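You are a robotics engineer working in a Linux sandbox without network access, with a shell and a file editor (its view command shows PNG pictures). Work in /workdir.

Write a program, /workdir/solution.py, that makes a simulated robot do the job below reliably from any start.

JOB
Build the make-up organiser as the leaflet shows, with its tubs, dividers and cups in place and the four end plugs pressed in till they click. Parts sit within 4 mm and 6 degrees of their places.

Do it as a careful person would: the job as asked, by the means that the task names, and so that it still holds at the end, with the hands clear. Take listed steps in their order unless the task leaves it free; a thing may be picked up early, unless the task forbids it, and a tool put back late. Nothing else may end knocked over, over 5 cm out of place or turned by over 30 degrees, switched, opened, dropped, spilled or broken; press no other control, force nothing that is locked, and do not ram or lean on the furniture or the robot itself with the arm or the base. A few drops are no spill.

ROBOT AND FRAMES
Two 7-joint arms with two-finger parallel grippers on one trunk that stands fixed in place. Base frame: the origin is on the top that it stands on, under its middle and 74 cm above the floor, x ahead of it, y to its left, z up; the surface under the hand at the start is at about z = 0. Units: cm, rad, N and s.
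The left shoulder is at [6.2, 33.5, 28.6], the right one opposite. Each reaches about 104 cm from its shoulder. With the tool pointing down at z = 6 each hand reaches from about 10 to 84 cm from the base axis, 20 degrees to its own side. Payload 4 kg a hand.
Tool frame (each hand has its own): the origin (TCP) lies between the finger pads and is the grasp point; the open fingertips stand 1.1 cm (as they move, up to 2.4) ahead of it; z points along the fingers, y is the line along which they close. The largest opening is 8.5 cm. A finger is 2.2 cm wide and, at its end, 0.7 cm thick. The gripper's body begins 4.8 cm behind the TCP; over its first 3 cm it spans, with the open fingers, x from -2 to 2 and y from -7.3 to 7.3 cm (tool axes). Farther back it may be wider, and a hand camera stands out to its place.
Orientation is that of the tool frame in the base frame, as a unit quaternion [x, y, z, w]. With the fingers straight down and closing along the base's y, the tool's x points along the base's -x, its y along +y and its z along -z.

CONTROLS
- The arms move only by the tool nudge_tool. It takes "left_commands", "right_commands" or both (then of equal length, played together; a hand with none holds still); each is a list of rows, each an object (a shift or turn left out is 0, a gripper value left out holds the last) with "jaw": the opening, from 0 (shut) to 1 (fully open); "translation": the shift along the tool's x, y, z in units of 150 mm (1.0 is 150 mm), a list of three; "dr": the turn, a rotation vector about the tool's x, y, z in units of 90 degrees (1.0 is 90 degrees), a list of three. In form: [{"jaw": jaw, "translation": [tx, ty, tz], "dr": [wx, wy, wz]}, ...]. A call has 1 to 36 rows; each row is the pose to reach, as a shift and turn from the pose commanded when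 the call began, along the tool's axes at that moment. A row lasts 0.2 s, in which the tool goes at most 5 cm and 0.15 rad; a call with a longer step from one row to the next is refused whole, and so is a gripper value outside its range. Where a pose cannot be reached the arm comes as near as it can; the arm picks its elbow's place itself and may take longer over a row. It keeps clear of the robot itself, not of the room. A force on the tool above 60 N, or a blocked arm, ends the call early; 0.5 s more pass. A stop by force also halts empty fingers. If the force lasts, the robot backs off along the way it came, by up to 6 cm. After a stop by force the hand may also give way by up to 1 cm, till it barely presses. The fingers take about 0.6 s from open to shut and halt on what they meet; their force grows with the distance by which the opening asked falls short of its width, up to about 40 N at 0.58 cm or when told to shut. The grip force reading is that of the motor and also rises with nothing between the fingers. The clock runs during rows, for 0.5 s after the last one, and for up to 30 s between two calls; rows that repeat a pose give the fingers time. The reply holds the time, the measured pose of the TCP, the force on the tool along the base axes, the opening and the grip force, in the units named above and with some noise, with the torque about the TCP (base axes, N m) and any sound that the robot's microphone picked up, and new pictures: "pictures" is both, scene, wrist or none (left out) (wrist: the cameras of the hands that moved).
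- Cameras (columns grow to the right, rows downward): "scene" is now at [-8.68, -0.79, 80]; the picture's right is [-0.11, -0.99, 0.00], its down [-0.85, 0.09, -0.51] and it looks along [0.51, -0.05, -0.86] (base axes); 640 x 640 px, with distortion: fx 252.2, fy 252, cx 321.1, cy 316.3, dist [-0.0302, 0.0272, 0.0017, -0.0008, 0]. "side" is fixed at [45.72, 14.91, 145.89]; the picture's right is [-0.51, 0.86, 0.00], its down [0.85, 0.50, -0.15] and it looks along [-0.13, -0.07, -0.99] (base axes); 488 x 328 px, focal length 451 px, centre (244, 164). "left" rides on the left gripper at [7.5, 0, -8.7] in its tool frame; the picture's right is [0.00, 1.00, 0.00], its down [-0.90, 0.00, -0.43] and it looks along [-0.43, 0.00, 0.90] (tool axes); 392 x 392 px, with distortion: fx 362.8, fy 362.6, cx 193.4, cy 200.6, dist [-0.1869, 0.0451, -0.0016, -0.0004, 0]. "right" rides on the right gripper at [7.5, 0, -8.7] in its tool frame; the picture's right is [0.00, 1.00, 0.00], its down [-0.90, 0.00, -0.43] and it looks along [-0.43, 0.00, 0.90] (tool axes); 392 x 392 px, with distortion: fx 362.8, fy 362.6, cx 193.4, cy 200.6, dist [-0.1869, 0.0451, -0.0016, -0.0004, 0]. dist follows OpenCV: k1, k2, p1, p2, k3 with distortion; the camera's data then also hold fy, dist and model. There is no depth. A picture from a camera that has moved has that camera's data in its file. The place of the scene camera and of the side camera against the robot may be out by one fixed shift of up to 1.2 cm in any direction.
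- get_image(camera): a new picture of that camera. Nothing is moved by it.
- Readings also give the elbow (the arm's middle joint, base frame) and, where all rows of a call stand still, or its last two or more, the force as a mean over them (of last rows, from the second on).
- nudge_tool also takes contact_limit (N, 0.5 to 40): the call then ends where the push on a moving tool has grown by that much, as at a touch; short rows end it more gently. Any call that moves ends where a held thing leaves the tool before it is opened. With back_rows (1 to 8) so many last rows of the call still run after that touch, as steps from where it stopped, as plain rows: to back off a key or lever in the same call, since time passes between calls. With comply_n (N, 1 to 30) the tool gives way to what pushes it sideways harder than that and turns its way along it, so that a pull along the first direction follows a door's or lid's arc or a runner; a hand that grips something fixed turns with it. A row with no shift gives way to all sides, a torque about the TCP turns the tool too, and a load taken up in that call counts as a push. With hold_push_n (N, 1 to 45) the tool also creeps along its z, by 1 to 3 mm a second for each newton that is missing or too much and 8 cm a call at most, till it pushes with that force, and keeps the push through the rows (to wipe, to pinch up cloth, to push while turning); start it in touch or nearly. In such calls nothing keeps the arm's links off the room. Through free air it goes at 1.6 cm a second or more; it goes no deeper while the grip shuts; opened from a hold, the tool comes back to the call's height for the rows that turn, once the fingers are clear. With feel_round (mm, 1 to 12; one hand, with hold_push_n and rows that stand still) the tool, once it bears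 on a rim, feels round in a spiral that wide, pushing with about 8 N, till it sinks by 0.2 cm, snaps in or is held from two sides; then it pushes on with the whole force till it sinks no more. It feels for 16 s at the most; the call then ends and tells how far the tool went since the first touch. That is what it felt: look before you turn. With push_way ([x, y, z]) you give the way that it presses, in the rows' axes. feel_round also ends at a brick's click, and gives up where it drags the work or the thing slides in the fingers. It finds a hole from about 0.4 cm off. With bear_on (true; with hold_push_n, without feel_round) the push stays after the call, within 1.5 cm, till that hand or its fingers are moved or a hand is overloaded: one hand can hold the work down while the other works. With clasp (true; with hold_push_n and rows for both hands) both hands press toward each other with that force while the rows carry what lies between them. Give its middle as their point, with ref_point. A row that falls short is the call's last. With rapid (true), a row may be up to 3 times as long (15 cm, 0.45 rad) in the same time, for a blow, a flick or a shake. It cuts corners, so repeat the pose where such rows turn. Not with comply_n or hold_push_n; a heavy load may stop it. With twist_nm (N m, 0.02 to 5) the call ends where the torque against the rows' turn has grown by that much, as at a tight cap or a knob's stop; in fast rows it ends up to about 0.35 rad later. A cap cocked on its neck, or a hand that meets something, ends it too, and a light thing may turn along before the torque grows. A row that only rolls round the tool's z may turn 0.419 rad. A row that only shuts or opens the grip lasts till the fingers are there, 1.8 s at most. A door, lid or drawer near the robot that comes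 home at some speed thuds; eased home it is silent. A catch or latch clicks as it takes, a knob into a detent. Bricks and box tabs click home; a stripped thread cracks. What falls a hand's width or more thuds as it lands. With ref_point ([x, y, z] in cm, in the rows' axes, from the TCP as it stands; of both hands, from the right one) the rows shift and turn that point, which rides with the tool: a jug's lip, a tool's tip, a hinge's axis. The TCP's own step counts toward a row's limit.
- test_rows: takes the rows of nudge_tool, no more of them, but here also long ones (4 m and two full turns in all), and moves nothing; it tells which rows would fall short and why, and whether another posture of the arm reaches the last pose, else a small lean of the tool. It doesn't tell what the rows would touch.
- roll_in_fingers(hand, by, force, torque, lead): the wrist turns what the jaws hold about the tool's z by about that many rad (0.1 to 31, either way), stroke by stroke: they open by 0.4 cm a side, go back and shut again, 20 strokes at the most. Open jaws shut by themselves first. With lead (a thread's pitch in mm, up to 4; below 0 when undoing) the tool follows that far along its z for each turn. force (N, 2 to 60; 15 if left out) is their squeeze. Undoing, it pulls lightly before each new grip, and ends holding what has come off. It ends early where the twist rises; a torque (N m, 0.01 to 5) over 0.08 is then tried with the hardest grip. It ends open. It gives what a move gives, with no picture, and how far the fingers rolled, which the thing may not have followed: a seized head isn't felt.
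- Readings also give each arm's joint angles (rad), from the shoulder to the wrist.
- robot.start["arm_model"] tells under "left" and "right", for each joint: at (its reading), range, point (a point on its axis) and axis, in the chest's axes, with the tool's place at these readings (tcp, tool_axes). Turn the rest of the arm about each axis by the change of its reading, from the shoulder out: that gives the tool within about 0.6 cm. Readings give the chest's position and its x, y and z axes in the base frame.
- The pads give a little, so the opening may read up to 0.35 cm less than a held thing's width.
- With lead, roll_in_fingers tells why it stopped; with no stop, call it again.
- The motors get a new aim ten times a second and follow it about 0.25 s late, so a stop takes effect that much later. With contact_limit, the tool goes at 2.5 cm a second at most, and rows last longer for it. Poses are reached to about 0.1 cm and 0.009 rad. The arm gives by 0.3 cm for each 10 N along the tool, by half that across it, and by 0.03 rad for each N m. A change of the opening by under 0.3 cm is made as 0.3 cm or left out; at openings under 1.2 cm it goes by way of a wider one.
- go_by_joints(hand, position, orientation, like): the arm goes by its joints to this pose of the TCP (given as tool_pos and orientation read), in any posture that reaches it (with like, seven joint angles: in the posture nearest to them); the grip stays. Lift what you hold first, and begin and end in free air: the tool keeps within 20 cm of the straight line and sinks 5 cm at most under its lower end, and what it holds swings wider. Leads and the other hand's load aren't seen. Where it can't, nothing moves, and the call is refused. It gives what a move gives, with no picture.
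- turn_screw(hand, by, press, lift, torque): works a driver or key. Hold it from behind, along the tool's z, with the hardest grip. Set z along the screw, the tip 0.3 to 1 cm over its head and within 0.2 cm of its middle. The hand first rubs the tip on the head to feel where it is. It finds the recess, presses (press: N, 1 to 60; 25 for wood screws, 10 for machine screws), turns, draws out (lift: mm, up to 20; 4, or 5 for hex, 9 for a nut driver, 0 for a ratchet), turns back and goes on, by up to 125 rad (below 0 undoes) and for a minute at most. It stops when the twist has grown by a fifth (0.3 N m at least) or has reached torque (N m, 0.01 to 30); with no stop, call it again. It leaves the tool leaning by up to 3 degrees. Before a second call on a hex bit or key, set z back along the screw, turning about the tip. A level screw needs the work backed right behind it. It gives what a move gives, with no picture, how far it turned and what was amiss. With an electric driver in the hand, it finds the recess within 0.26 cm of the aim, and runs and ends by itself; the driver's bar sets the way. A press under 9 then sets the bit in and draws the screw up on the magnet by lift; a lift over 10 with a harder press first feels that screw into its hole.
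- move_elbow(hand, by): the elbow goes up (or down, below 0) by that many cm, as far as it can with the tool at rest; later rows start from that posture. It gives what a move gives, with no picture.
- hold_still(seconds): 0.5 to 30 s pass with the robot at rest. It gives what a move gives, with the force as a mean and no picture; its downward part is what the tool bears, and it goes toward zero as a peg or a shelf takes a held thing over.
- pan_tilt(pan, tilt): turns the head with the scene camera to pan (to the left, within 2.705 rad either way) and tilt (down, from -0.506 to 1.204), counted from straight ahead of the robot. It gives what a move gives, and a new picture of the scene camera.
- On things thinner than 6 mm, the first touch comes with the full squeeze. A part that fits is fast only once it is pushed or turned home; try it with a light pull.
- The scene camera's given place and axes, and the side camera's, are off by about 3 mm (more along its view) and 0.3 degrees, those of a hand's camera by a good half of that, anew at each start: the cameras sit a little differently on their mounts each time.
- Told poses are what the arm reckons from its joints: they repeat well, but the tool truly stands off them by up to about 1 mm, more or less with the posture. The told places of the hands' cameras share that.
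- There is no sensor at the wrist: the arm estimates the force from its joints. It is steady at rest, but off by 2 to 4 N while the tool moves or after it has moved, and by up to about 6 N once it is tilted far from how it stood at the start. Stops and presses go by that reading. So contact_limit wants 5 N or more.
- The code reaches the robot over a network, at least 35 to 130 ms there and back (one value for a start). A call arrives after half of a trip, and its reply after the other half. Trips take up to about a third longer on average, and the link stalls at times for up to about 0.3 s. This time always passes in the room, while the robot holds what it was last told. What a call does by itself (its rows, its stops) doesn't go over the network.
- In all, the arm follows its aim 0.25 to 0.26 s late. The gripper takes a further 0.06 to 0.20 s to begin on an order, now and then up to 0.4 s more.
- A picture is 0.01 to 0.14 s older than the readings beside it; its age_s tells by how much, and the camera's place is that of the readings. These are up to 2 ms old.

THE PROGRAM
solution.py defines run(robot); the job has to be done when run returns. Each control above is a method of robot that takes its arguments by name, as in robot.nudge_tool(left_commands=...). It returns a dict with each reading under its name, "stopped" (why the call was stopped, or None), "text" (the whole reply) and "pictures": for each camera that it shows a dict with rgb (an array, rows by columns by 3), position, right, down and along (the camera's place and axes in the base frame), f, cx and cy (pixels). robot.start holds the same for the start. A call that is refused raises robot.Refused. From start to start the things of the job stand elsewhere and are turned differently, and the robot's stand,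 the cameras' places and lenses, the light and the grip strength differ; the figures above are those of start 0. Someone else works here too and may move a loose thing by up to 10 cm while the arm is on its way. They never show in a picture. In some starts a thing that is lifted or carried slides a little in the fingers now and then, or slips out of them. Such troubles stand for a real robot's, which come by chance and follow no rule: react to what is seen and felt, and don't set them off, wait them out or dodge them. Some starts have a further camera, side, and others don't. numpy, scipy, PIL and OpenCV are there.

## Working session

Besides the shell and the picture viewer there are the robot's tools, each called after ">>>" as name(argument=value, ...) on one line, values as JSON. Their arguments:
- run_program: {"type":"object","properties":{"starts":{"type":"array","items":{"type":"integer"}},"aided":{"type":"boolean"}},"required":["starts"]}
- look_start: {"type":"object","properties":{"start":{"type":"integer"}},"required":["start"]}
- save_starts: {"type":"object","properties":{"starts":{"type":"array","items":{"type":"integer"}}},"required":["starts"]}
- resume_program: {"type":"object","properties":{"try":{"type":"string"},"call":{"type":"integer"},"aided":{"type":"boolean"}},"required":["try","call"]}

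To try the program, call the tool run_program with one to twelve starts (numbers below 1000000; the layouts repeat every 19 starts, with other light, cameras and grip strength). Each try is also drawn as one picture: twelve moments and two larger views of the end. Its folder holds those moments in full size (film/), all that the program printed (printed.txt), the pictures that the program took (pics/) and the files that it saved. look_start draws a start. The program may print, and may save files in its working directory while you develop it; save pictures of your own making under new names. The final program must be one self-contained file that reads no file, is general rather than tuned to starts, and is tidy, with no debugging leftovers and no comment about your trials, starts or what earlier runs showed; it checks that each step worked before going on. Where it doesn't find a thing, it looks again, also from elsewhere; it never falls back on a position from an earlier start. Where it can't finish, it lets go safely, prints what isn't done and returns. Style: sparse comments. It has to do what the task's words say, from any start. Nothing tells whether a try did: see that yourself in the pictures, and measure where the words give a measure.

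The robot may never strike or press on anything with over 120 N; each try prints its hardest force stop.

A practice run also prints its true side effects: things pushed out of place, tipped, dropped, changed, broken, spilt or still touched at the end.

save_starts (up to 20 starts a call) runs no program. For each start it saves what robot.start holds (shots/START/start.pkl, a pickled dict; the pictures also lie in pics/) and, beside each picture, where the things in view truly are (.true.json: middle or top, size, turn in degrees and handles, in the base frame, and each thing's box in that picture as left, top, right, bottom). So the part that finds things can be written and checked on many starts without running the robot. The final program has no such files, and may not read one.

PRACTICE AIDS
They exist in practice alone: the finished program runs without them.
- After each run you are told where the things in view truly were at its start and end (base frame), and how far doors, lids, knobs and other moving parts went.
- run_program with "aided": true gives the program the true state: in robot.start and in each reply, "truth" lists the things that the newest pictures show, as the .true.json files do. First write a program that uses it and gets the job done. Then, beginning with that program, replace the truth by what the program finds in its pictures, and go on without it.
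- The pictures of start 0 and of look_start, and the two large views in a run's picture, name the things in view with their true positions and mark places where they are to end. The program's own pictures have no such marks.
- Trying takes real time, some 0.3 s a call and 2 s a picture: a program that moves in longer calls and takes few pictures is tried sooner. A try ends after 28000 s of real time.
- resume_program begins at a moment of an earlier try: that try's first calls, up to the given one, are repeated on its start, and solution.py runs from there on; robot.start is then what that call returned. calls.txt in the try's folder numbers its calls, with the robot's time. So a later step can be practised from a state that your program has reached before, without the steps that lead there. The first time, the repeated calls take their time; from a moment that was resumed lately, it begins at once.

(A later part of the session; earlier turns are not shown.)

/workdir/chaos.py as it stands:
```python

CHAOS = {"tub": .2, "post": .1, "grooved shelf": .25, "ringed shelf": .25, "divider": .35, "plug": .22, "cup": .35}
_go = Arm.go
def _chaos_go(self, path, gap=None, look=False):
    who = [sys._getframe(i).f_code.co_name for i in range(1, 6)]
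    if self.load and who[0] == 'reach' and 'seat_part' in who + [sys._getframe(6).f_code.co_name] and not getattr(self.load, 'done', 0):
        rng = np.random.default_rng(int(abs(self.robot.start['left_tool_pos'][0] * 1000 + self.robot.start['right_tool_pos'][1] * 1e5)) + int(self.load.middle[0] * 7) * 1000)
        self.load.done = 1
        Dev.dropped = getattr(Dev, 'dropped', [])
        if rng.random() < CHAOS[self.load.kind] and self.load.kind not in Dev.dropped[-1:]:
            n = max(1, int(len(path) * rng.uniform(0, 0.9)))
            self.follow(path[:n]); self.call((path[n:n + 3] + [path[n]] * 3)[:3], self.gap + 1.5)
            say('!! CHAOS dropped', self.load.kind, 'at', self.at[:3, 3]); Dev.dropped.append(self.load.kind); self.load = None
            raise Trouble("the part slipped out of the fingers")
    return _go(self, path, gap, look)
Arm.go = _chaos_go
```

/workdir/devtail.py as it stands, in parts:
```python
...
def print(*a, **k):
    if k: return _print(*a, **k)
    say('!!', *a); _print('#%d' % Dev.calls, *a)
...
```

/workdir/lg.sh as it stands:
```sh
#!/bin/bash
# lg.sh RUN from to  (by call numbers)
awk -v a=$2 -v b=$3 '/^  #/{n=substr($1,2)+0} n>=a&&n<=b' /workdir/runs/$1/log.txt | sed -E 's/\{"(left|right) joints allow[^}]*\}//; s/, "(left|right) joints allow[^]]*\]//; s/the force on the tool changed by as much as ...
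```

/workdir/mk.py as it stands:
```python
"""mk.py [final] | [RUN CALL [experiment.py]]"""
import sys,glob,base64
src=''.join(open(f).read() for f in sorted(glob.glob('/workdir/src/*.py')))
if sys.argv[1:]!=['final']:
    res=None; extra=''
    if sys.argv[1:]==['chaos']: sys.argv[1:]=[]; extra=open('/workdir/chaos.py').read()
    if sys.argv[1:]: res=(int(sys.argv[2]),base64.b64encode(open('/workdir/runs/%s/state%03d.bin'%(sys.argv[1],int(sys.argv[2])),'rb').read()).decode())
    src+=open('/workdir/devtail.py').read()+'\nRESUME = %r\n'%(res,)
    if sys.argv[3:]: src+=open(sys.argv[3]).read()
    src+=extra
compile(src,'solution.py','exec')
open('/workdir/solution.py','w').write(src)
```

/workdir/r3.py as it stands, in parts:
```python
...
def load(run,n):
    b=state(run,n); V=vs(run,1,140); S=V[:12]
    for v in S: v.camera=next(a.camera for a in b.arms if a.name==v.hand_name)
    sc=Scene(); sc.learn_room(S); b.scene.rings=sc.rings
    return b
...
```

```bash
cd /workdir && cat ends.py && python ends.py 041 && ls runs/041_start84/film runs/041_start84/pics | tail -50 | tr '\n' ' '; tail -75 runs/041_start84/calls.txt | tr '\n' ';'
```

```text
"""ends.py RUNPREFIX... : the large end view of each try, cropped round the organiser"""
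import sys,glob,cv2,numpy as np
ims=[]
for pre in sys.argv[1:]:
    for d in sorted(glob.glob('runs/%s_start*'%pre),key=lambda d:int(d.split('start')[1])):
        fs=sorted(glob.glob(d+'/film/*'))
        f=[f for f in fs if 'end' not in f.split('/')[-1]][-1]
        im=cv2.imread(f); h,w=im.shape[:2]
        im=cv2.resize(im[int(.13*h):int(.63*h),int(.2*w):int(.7*w)],(380,380),interpolation=cv2.INTER_CUBIC)
        cv2.putText(im,d.split('start')[1],(5,20),0,.7,(0,255,255),2); ims.append(im)
while len(ims)%4: ims.append(0*ims[0])
cv2.imwrite('v/e.png',np.vstack([np.hstack(ims[i:i+4]) for i in range(0,len(ims),4)]))
526_right.json 526_right.png 528_right.json 528_right.png 530_right.json 530_right.png 532_right.json 532_right.png 534_right.json 534_right.png 539_left.json 539_left.png 540_left.json 540_left.png 541_left.json 541_left.png 542_left.json 542_left.png 543_left.json 543_left.png 544_left.json 544_left.png 549_right.json 549_right.png 550_right.json 550_right.png 551_right.json 551_right.png 552_right.json 552_right.png 553_right.json 553_right.png 554_right.json 554_right.png 558_left.json 558_left.png 559_left.json 559_left.png 564_left.json 564_left.png 570_left.json 570_left.png 571_left.json 571_left.png 572_left.json 572_left.png 577_left.json 577_left.png 582_left.json 582_left.png 452 1198.1 s nudge_tool;453 1199.7 s nudge_tool;454 1200.7 s nudge_tool;455 1202.3 s nudge_tool;456 1203.8 s nudge_tool;457 1205.4 s nudge_tool;458 1222.2 s nudge_tool;459 1223.2 s nudge_tool;460 1224.8 s nudge_tool;461 1226.3 s nudge_tool;462 1228.0 s nudge_tool;463 1244.8 s nudge_tool;464 1245.8 s nudge_tool;465 1247.4 s nudge_tool;466 1249.0 s nudge_tool;467 1250.6 s nudge_tool;468 1267.4 s nudge_tool;469 1268.4 s nudge_tool;470 1272.0 s nudge_tool;471 1275.6 s nudge_tool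;472 1278.8 s nudge_tool;473 1284.4 s nudge_tool;474 1287.6 s nudge_tool;475 1293.3 s nudge_tool;476 1296.5 s nudge_tool;477 1302.1 s nudge_tool;478 1305.3 s nudge_tool;479 1309.0 s nudge_tool;480 1312.2 s nudge_tool;481 1315.0 s go_by_joints;482 1316.8 s nudge_tool;483 1321.4 s nudge_tool;484 1323.8 s nudge_tool;485 1326.5 s nudge_tool;486 1329.3 s nudge_tool;487 1332.0 s nudge_tool;488 1334.5 s nudge_tool;489 1337.2 s nudge_tool;490 1341.2 s nudge_tool;491 1343.2 s nudge_tool;492 1347.9 s nudge_tool;493 1350.2 s nudge_tool;494 1352.9 s nudge_tool;495 1355.8 s nudge_tool;496 1358.5 s nudge_tool;497 1360.9 s nudge_tool;498 1363.6 s nudge_tool;499 1370.2 s nudge_tool;500 1372.2 s nudge_tool;501 1375.5 s nudge_tool;502 1378.8 s nudge_tool;503 1382.0 s nudge_tool;504 1384.9 s nudge_tool;505 1386.5 s nudge_tool;506 1387.9 s nudge_tool;507 1391.9 s nudge_tool;508 1394.3 s nudge_tool;509 1398.4 s nudge_tool;510 1400.0 s nudge_tool;511 1402.0 s nudge_tool;512 1403.4 s nudge_tool;513 1404.2 s nudge_tool;514 1406.1 s nudge_tool;515 1410.4 s nudge_tool;516 1412.5 s nudge_tool;517 1415.4 s nudge_tool;518 1417.0 s nudge_tool;519 1418.4 s nudge_tool;520 1424.1 s nudge_tool;521 1428.2 s nudge_tool;522 1429.8 s nudge_tool;523 1431.6 s nudge_tool;524 1433.0 s nudge_tool;525 1434.9 s nudge_tool;526 1439.6 s nudge_tool;
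```

View /workdir/v/e.png

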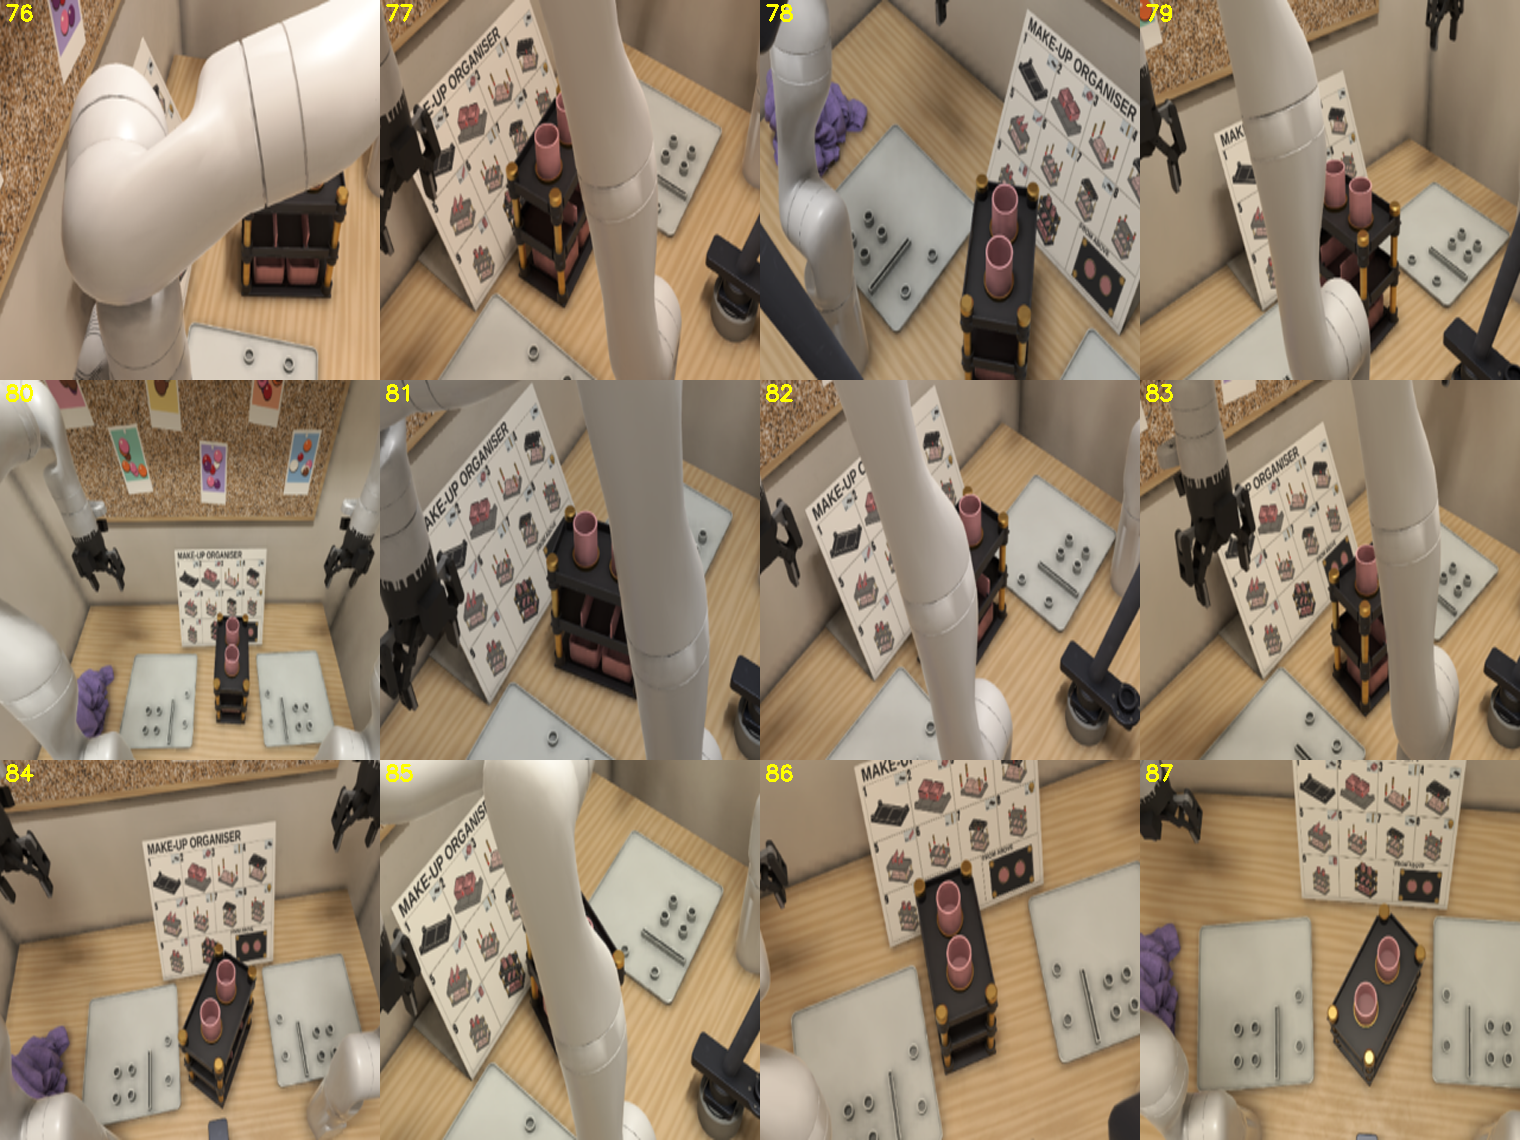

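```bash
cd /workdir && cp solution.py final_v8.py && python mk.py && cat mont.py | head -20
```

```text
import sys,cv2,numpy as np
def mont(files,cols,size,out,labels=None):
    ims=[]
    for i,f in enumerate(files):
        im=cv2.imread(f) if isinstance(f,str) else f
        if im is None: im=np.zeros((size,size,3),np.uint8)
        s=size/max(im.shape[:2]); im=cv2.resize(im,None,fx=s,fy=s,interpolation=cv2.INTER_AREA if s<1 else cv2.INTER_CUBIC)
        c=np.zeros((size,size,3),np.uint8); c[:im.shape[0],:im.shape[1]]=im[:size,:size]
        cv2.putText(c,str(labels[i] if labels else (f[-24:] if isinstance(f,str) else i)),(4,16),0,0.5,(0,255,255),1)
        ims.append(c)
    while len(ims)%cols: ims.append(np.zeros_like(ims[0]))
    cv2.imwrite(out,np.vstack([np.hstack(ims[i:i+cols]) for i in range(0,len(ims),cols)]))
if __name__=='__main__':
    mont(sys.argv[4:],int(sys.argv[1]),int(sys.argv[2]),sys.argv[3])
```

>>> run_program(starts=[84])

```text
start 84: the program ran to its end; ended at 1575 s after 614 calls; force stops 0; side effects: none; picture: runs/042_start84/film.png
truly, at the start (base frame, cm): rack base middle [24.3, -2.8, 1.3], turned 145.0 degrees; grooved shelf middle [43.5, 33.9, 2.0], turned -17.0 degrees; ringed shelf middle [40.0, -49.4, 2.0], turned -127.0 degrees; rack post middle [18.2, 27.3, 4.8], turned -90.0 degrees; rack post middle [18.2, 32.1, 4.8], turned -90.0 degrees; rack post middle [23.8, 27.3, 4.8], turned -90.0 degrees; rack post middle [23.8, 32.1, 4.8], turned -90.0 degrees; little tub middle [21.0, 38.7, 2.5], turned -90.0 degrees; brush cup middle [38.5, 15.3, 3.5], turned -90.0 degrees; shelf divider middle [21.0, 21.5, 2.6], turned -90.0 degrees; rack post middle [18.2, -36.3, 4.8], turned -90.0 degrees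; rack post middle [18.2, -41.1, 4.8], turned -90.0 degrees; rack post middle [23.8, -36.3, 4.8], turned -90.0 degrees; rack post middle [23.8, -41.1, 4.8], turned -90.0 degrees; little tub middle [21.0, -47.7, 2.5], turned -90.0 degrees; brush cup middle [34.1, -26.6, 3.5], turned 28.0 degrees
truly, at the end (base frame, cm): rack base middle [24.3, -2.8, 1.3], turned 145.0 degrees; grooved shelf middle [24.3, -2.8, 9.6], turned -35.0 degrees; ringed shelf middle [24.3, -2.8, 18.5], turned -35.0 degrees; rack post middle [29.3, -12.8, 5.1], turned 0.0 degrees; rack post middle [29.3, -12.8, 13.9], turned -64.0 degrees; rack post middle [13.3, -1.5, 5.1], turned -63.0 degrees; rack post middle [19.4, 7.2, 5.1], turned -143.0 degrees; little tub middle [27.7, -5.4, 2.8], turned 145.0 degrees; brush cup middle [27.8, -5.2, 21.6], turned -23.0 degrees; shelf divider middle [27.2, -4.7, 11.8], turned -35.0 degrees; rack post middle [19.3, 7.2, 13.9], turned -74.0 degrees; rack post middle [13.2, -1.5, 13.9], turned -49.0 degrees; rack post middle [35.4, -4.1, 5.1], turned -94.0 degrees; little tub middle [21.1, -0.4, 2.8], turned -35.0 degrees; brush cup middle [20.8, -0.3, 21.6], turned -75.0 degrees; shelf divider middle [21.6, -0.8, 11.8], turned -35.0 degrees
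#226 Trouble: the part slipped out of the fingers.
#322 Trouble: the part slipped out of the fingers.
#491 Trouble: the plug doesn't click.
#614 The organiser is built.
#614 calls 614 real 1584 s
```

```bash
cd /workdir && ./lg.sh 042_start84 465 540 170
```

```text
 #465 1201/1136s l n3 at [19.53 7. 22.71] F [-1. -1. .] gap 3.80 q3 -.3 ey 26 
 #466 1202/1137s l n3 at [19.53 6.99 24.91] F [. -1. -1.] gap 3.80 q3 -.3 ey 27 
 #467 1204/1138s l n6 at [17.78 9.19 27.78] F [-. -1. -.] gap 8.53 q3 -.3 ey 30 
 fit75 measure_stack v[467] d [.05 -.04 -. ] r [-. . -.1] s .80 at [24.46 -2.88 16.8 ]
 fit76 measure_seated v[467] d [.03 -.07 .61] r [.8 .4 . ] s .73 at [19.53 7.05 19.6 ]
 #468 1206/1141s l n6 at [19.53 7.12 26.07] F [-1. 1. 1.] gap .00 q3 -.3 ey 32 
 #469 1209/1144s l n15 {lim6} at [19.51 7.1 24.4 ] F [-1. -. 1.] gap .00 q3 -.3 ey 32 {"row 12: touch"}
 #470 1211/1148s l n5 {'hold_push_n': 22} at [19.55 7.07 23.93] F [-1. -2. 16.] gap .00 q3 -.3 ey 32 {'heard': 'snap'}
 #471 1212/1151s l n4 at [19.46 7.16 26.75] F [-. -1. -.] gap .00 q3 -.3 ey 33 
 #472 1213/1152s l n1 at [19.61 7.02 27.46] F [-1. -1. -1.] gap .00 q3 -.3 ey 33 
== plug after call 472
 job left plu76[23.4 17.7 1.8] tilt 25 in part 25 open 3.8 pick
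 #473 1218/1157s l n11 at [28.9 13.67 20.61] F [-1. -2. -1.] gap 8.48 q3 -.2 ey 24 
 #474 1222/1161s l n15 at [23.83 17.5 6.76] F [. -1. .] gap 3.84 q3 -.2 ey 21 
 #475 1224/1163s l n9 {lim8} at [23.87 17.43 3.74] F [-. -1. -.] gap 3.84 q3 -.1 ey 19 
 #476 1226/1164s l n3 at [23.87 17.43 3.74] F [-1. -1. -.] gap 2.48 q3 -.1 ey 19 
 #477 1228/1166s l n4 at [23.85 17.41 5.94] F [-. -1. -1.] gap 2.48 q3 -.2 ey 20 
 #478 1234/1174s l n25 at [14. -1.56 24.69] F [-1. -1. .] gap 2.48 q3 -.3 ey 22 
 fit77 check_grip v[478] d [-.06 -. . ] r [.1 -.8 -. ] s .63 at [13.34 -1.51 21.48]
 fit78 measure_stack v[478] d [-.07 .06 -. ] r [. . .2] s .69 at [24.39 -2.82 16.8 ]
 #479 1237/1182s l n19 {lim10} at [13.93 -1.62 22.86] F [. -. -1.] gap 2.48 q3 -.3 ey 22 {"row 15: touch"}
 #480 1239/1186s l n5 {'hold_push_n': 10} at [14. -1.68 22.76] F [-1. . 11.] gap 2.48 q3 -.3 ey 22 
 #481 1241/1190s l n3 at [13.99 -1.68 22.81] F [-. -. -.] gap 3.80 q3 -.3 ey 22 
 #482 1242/1191s l n3 at [13.99 -1.55 24.94] F [-1. -2. -1.] gap 3.80 q3 -.3 ey 23 
 #483 1244/1193s l n6 at [12.03 -1.46 28.21] F [. -1. -.] gap 8.53 q3 -.3 ey 24 
 fit79 measure_stack v[483] d [.04 .03 -. ] r [-. . .2] s .78 at [24.44 -2.79 16.8 ]
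 fit80 measure_seated v[483] d [.1 .01 .73] r [.1 1. -. ] s .81 at [13.44 -1.53 19.73]
 #484 1247/1195s l n5 at [13.04 -1.6 26.22] F [-2. -1. .] gap .00 q3 -.3 ey 25 
 #485 1250/1199s l n15 {lim6} at [13.11 -1.55 24.7 ] F [-1. -1. 1.] gap .00 q3 -.3 ey 25 {"row 11: touch"}
 #486 1251/1203s l n5 {'hold_push_n': 22} at [13.22 -1.78 24.51] F [-1. -. 22.] gap .00 q3 -.3 ey 25 
 #487 1253/1207s l n5 {'hold_push_n': 34} at [13.2 -1.92 24.42] F [-1. . 35.] gap .00 q3 -.3 ey 25 
 #488 1254/1212s l n5 {'hold_push_n': 45} at [13.25 -1.99 24.37] F [-2. 1. 46.] gap .00 q3 -.3 ey 25 
 #489 1256/1218s l n7 at [13.25 -2. 24.35] F [-2. 1. 50.] gap .00 q3 -.3 ey 25 
 #490 1258/1222s l n4 at [13.08 -1.62 25.74] F [-2. -2. -1.] gap .00 q3 -.3 ey 25 
 #491 1259/1224s l n3 at [13.3 -1.98 27.91] F [-1. -1. -1.] gap .00 q3 -.3 ey 26 
!! Trouble: the plug doesn't click.
== recover after call 491
 #492 1264/1228s l n20 at [45.1 42.92 32.01] F [-. . .] gap .00 q3 .4 ey 33 
 #493 1266/1230s go_by l n0 at [45.03 43.01 31.99] F [-1. -. .] gap .00 q3 .0 ey 36 
 #494 1270/1233s l n17 at [33.2 41.41 34.48] F [-1. -1. -.] gap 8.48 q3 -.2 ey 32 
 #495 1273/1235s l n9 at [29.99 41.02 35.02] F [-. -1. -.] gap 8.48 q3 -.3 ey 32 
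 #496 1275/1238s l n10 at [47.95 42.02 34.97] F [-. -1. -1.] gap 8.48 q3 -.3 ey 35 
 #497 1278/1240s l n11 at [46.01 22.94 35.04] F [-1. -1. -1.] gap 8.48 q3 -.4 ey 29 
 #498 1281/1242s l n10 at [42. 5.02 34.98] F [-1. -1. -.] gap 8.48 q3 -.4 ey 19 
 #499 1283/1244s l n9 at [28.01 5.08 35.05] F [. -. -1.] gap 8.48 q3 -.5 ey 22 
 #500 1285/1245s move_ l n0 {'by': 20} at [28. 5.05 35.02] F [-. . -2.] gap 8.48 q3 -.3 ey 21 
 #501 1288/1247s l n10 at [30.04 22.96 35.05] F [. -2. 1.] gap 8.48 q3 -.1 ey 32 
 #502 1292/1251s l n17 at [41.78 38.49 32.83] F [-2. -1. .] gap 8.48 q3 .4 ey 33 
 #503 1295/1253s l n7 at [44.98 43.13 32.04] F [-1. -1. -1.] gap 8.48 q3 .4 ey 33 
 #504 1297/1254s go_by l n0 at [45. 43.03 32.03] F [-1. -1. .] gap 8.48 q3 .0 ey 36 
 #505 1301/1258s r n17 at [33.26 -41.38 34.49] F [2. 1. -1.] gap 8.48 q3 -.2 ey 32 
 #506 1303/1260s r n9 at [30.04 -41.03 34.99] F [2. . -2.] gap 8.48 q3 -.3 ey 32 
 #507 1306/1263s r n10 at [47.99 -41.95 34.95] F [2. 1. -1.] gap 8.48 q3 -.3 ey 35 
 #508 1309/1266s r n11 at [45.92 -23.05 35. ] F [2. 1. -2.] gap 8.48 q3 -.4 ey 30 
 #509 1312/1269s r n11 at [42.03 -4.99 34.98] F [1. . -2.] gap 8.48 q3 -.4 ey 19 
 #510 1314/1271s r n9 at [28. -4.99 35. ] F [3. 1. -.] gap 8.48 q3 -.5 ey 22 
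 #511 1316/1273s move_ r n0 {'by': 20} at [28. -5. 35.01] F [3. 1. -1.] gap 8.48 q3 -.2 ey 21 
 #512 1318/1275s r n10 at [30.01 -23.02 35. ] F [2. 2. -1.] gap 8.48 q3 -.1 ey 32 
 fit81 measure_seated v[] d [-. -. .] r [. . -.] s .00 at [13.36 -1.54 19. ]
 fit82 measure_seated v[510, 509, 512] d [-.12 -.08 -1.11] r [-. -.2 . ] s .73 at [29.34 -12.81 17.89]
 fit83 measure_seated v[509, 498, 499, 510] d [-.07 -.11 -.93] r [-.7 -.3 . ] s .70 at [35.45 -4.16 18.06]
 fit84 measure_stack v[510, 499, 509] d [-.1 -.06 . ] r [. . -.2] s .78 at [24.34 -2.85 16.8 ]
 found v495-512 on None: DOUBT MISSING ['plug']
 #513 1325/1282s r n19 at [31.39 -8.61 35.07] F [2. . -.] gap 8.48 q3 -.1 ey 31 
 #514 1329/1286s r n17 at [32.4 1.8 35.06] F [2. 1. -1.] gap 8.48 q3 -.3 ey 19 
 #515 1333/1288s r n14 at [27.7 -6.34 35.08] F [1. 1. .] gap 8.48 q3 -.1 ey 31 
 #516 1336/1292s r n13 at [24.35 -12.18 35.14] F [1. 1. 1.] gap 8.48 q3 -.1 ey 37 
 #517 1340/1295s r n16 at [24.34 -4.57 35.12] F [1. 1. -.] gap 8.48 q3 -.2 ey 29 
 #518 1342/1297s r n11 at [24.27 2.85 35.03] F [1. 1. -.] gap 8.48 q3 -.4 ey 18 
 #519 1346/1300s r n12 at [24.35 6.49 35.04] F [2. 1. -1.] gap 8.48 q3 -.5 ey 14 
 #520 1349/1303s r n14 at [29.07 -1.66 35.12] F [2. 2. 1.] gap 8.48 q3 -.2 ey 23 
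 #521 1352/1306s r n13 at [32.42 -7.49 35.09] F [1. . -.] gap 8.48 q3 -.0 ey 29 
 fit85 measure_seated v[519, 516, 514, 521] d [.19 -.14 .4 ] r [1.3 3.4 . ] s .65 at [13.38 -1.68 19.41]
 fit86 measure_seated v[516, 521, 514, 519] d [.08 .03 -.99] r [-.4 -.2 . ] s .43 at [29.41 -12.78 18.02]
 fit87 measure_seated v[521, 514, 516, 519] d [.06 -.03 -1.16] r [.1 -.6 . ] s .65 at [35.48 -4.16 17.84]
 found v514-521 on ringed shelf: DOUBT MISSING []
 #522 1356/1310s r n10 at [13.08 -1.52 26.26] F [2. 1. -1.] gap .00 q3 -.3 ey 31 
 #523 1359/1314s r n15 {lim6} at [13.08 -1.4 24.56] F [. . 2.] gap .00 q3 -.3 ey 30 {"row 12: touch"}
 #524 1361/1318s r n5 {'hold_push_n': 22} at [13.13 -1.25 24.45] F [-. -. 21.] gap .00 q3 -.3 ey 30 
 #525 1363/1324s r n5 {'hold_push_n': 34} at [13. -1.12 23.94] F [-3. -1. 33.] gap .00 q3 -.3 ey 30 {'heard': 'snap'}
 #526 1364/1328s r n4 at [13.12 -1.37 26.06] F [1. 1. .] gap .00 q3 -.3 ey 31 
 #527 1365/1330s r n2 at [12.9 -1.08 27.44] F [. 1. -.] gap .00 q3 -.3 ey 32 
== plug after call 527
 job right plu82[17.8 -26.9 1.8] tilt 25 in part 25 open 3.8 pick
 #528 1370/1336s r n15 at [20.19 -19.01 21.18] F [1. 1. -1.] gap 8.48 q3 -.2 ey 29 
 #529 1372/1338s r n7 at [21.43 -22.28 19.37] F [2. 2. -1.] gap 8.48 q3 -.2 ey 29 
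 #530 1376/1341s r n14 at [18.11 -26.52 6.66] F [2. 1. .] gap 3.84 q3 -.2 ey 23 
 #531 1378/1343s r n9 {lim8} at [18.16 -26.49 3.71] F [2. 2. -1.] gap 3.84 q3 -.1 ey 20 
 #532 1380/1344s r n3 at [18.17 -26.49 3.72] F [2. 2. -1.] gap 2.48 q3 -.1 ey 20 
 #533 1381/1346s r n4 at [18.14 -26.48 5.93] F [1. 2. -1.] gap 2.48 q3 -.2 ey 22 
 #534 1387/1354s r n25 at [29.19 -12.24 24.62] F [1. 1. -1.] gap 2.48 q3 -.4 ey 25 
 fit88 check_grip v[534] d [-.07 .01 .04] r [-.3 -.4 .1] s .57 at [29.33 -12.86 21.4 ]
 fit89 measure_stack v[534] d [.03 .09 -.01] r [. . -.2] s .69 at [24.37 -2.75 16.79]
 #535 1390/1362s r n19 {lim10} at [29.28 -12.12 22.9 ] F [3. . -2.] gap 2.48 q3 -.4 ey 24 {"row 15: touch"}
 #536 1392/1367s r n5 {'hold_push_n': 10} at [29.24 -12.07 22.71] F [3. . 8.] gap 2.48 q3 -.4 ey 24 
 #537 1394/1371s r n3 at [29.25 -12.11 22.77] F [3. 1. -1.] gap 3.80 q3 -.4 ey 24 
 #538 1396/1372s r n3 at [29.26 -12.18 24.98] F [1. 1. -2.] gap 3.80 q3 -.4 ey 25 
 #539 1398/1374s r n6 at [29.48 -13.97 28.13] F [. 1. -2.] gap 8.53 q3 -.4 ey 27 
 fit90 measure_stack v[539] d [-.05 .03 -. ] r [-. . .4] s .79 at [24.32 -2.72 16.8 ]
 fit91 measure_seated v[539] d [-.01 -.02 .6 ] r [-.7 -.6 -. ] s .72 at [29.33 -12.71 19.6 ]
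 #540 1401/1377s r n8 at [29.34 -12.68 26.08] F [1. . -1.] gap .00 q3 -.4 ey 33 
```

```bash
cd /workdir && python - <<'E'
import glob,json,numpy as np
fs=sorted(glob.glob('runs/041_start84/pics/*.json'))
for f in fs[-48:-18]:
    j=json.load(open(f)); print(f[-15:],np.round(j.get('position'),1),np.round(j.get('along'),2))
E
sed -n 425,452p runs/041_start84/calls.txt | tr '\n' ';'
```

```text
/429_right.json [ 48. -45.  46.] [ 0.    0.01 -1.  ]
/430_right.json [ 46.  -26.1  46.1] [-0.    0.01 -1.  ]
/431_right.json [42.  -8.1 46.1] [-0.    0.01 -1.  ]
/432_right.json [28.  -8.1 46.1] [-0.    0.01 -1.  ]
/433_right.json [ 30.1 -26.   46.1] [-0.    0.01 -1.  ]
/435_right.json [41.1  6.9 40.8] [-0.61 -0.36 -0.71]
/438_right.json [ 24.5 -22.1  40.6] [-0.01  0.72 -0.7 ]
/439_right.json [ 41.2 -12.5  40.8] [-0.62  0.36 -0.7 ]
/441_right.json [24.4 16.6 40.7] [-0.   -0.71 -0.7 ]
/454_right.json [ 25.9 -12.6  24.1] [-0.38 -0.67 -0.64]
/455_right.json [ 23.3 -17.2  11.4] [-0.38 -0.68 -0.63]
/461_right.json [ 36.5 -21.2  29.4] [-0.5   0.59 -0.64]
/466_right.json [ 35.2 -19.9  33.1] [-0.49  0.59 -0.64]
/474_right.json [ 32.8 -30.   18.9] [-0.26  0.72 -0.64]
/475_right.json [ 32.1 -28.3  10.9] [-0.26  0.73 -0.63]
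/481_right.json [28.5  4.3 30. ] [ 0.49 -0.59 -0.64]
/487_right.json [29.5  3.  33. ] [ 0.5  -0.58 -0.64]
/499_right.json [ 40.9 -21.1  19.6] [-0.51 -0.41 -0.76]
/500_right.json [ 41.8 -20.4  16.2] [-0.5  -0.41 -0.76]
/504_right.json [29.  -5.8 33.1] [-0.53  0.38 -0.76]
/508_right.json [29.1 -5.7 33. ] [-0.53  0.37 -0.76]
/514_right.json [29.1 -5.7 33. ] [-0.53  0.38 -0.76]
/519_right.json [29.  -5.7 33. ] [-0.53  0.38 -0.76]
/526_right.json [38.6 14.9 14.4] [-0.   -0.65 -0.76]
/528_right.json [38.7 14.9 14.3] [ 0.   -0.65 -0.76]
/530_right.json [38.7 14.9 14.3] [ 0.   -0.65 -0.76]
/532_right.json [38.7 14.8 14.3] [ 0.   -0.65 -0.76]
/534_right.json [38.7 14.9 15.4] [ 0.   -0.65 -0.76]
s/539_left.json [29.9 44.2 46. ] [-0.   -0.01 -1.  ]
s/540_left.json [47.9 45.2 46.1] [-0.   -0.01 -1.  ]
425 1130.8 s nudge_tool;426 1132.1 s nudge_tool;427 1137.5 s nudge_tool;428 1140.2 s nudge_tool;429 1143.8 s nudge_tool;430 1147.7 s nudge_tool;431 1149.3 s nudge_tool;432 1151.1 s nudge_tool;433 1152.3 s nudge_tool;434 1154.2 s nudge_tool;435 1157.6 s nudge_tool;436 1160.8 s nudge_tool;437 1162.3 s nudge_tool;438 1163.7 s nudge_tool;439 1164.5 s nudge_tool;440 1166.3 s move_elbow;441 1168.1 s move_elbow;442 1171.8 s nudge_tool;443 1174.9 s nudge_tool;444 1177.2 s go_by_joints;445 1180.3 s nudge_tool;446 1182.1 s nudge_tool;447 1184.4 s nudge_tool;448 1187.3 s nudge_tool;449 1188.7 s nudge_tool;450 1190.2 s nudge_tool;451 1196.5 s nudge_tool;452 1198.1 s nudge_tool;
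```

```bash
cd /workdir && P=runs/041_start84/pics; python mont.py 4 392 v/x.png $P/499_right.png $P/500_right.png $P/504_right.png $P/508_right.png $P/514_right.png $P/519_right.png $P/526_right.png $P/528_right.png $P/534_right.png $P/552_right.png $P/570_left.png $P/582_left.png
```

```text
(no output)
```

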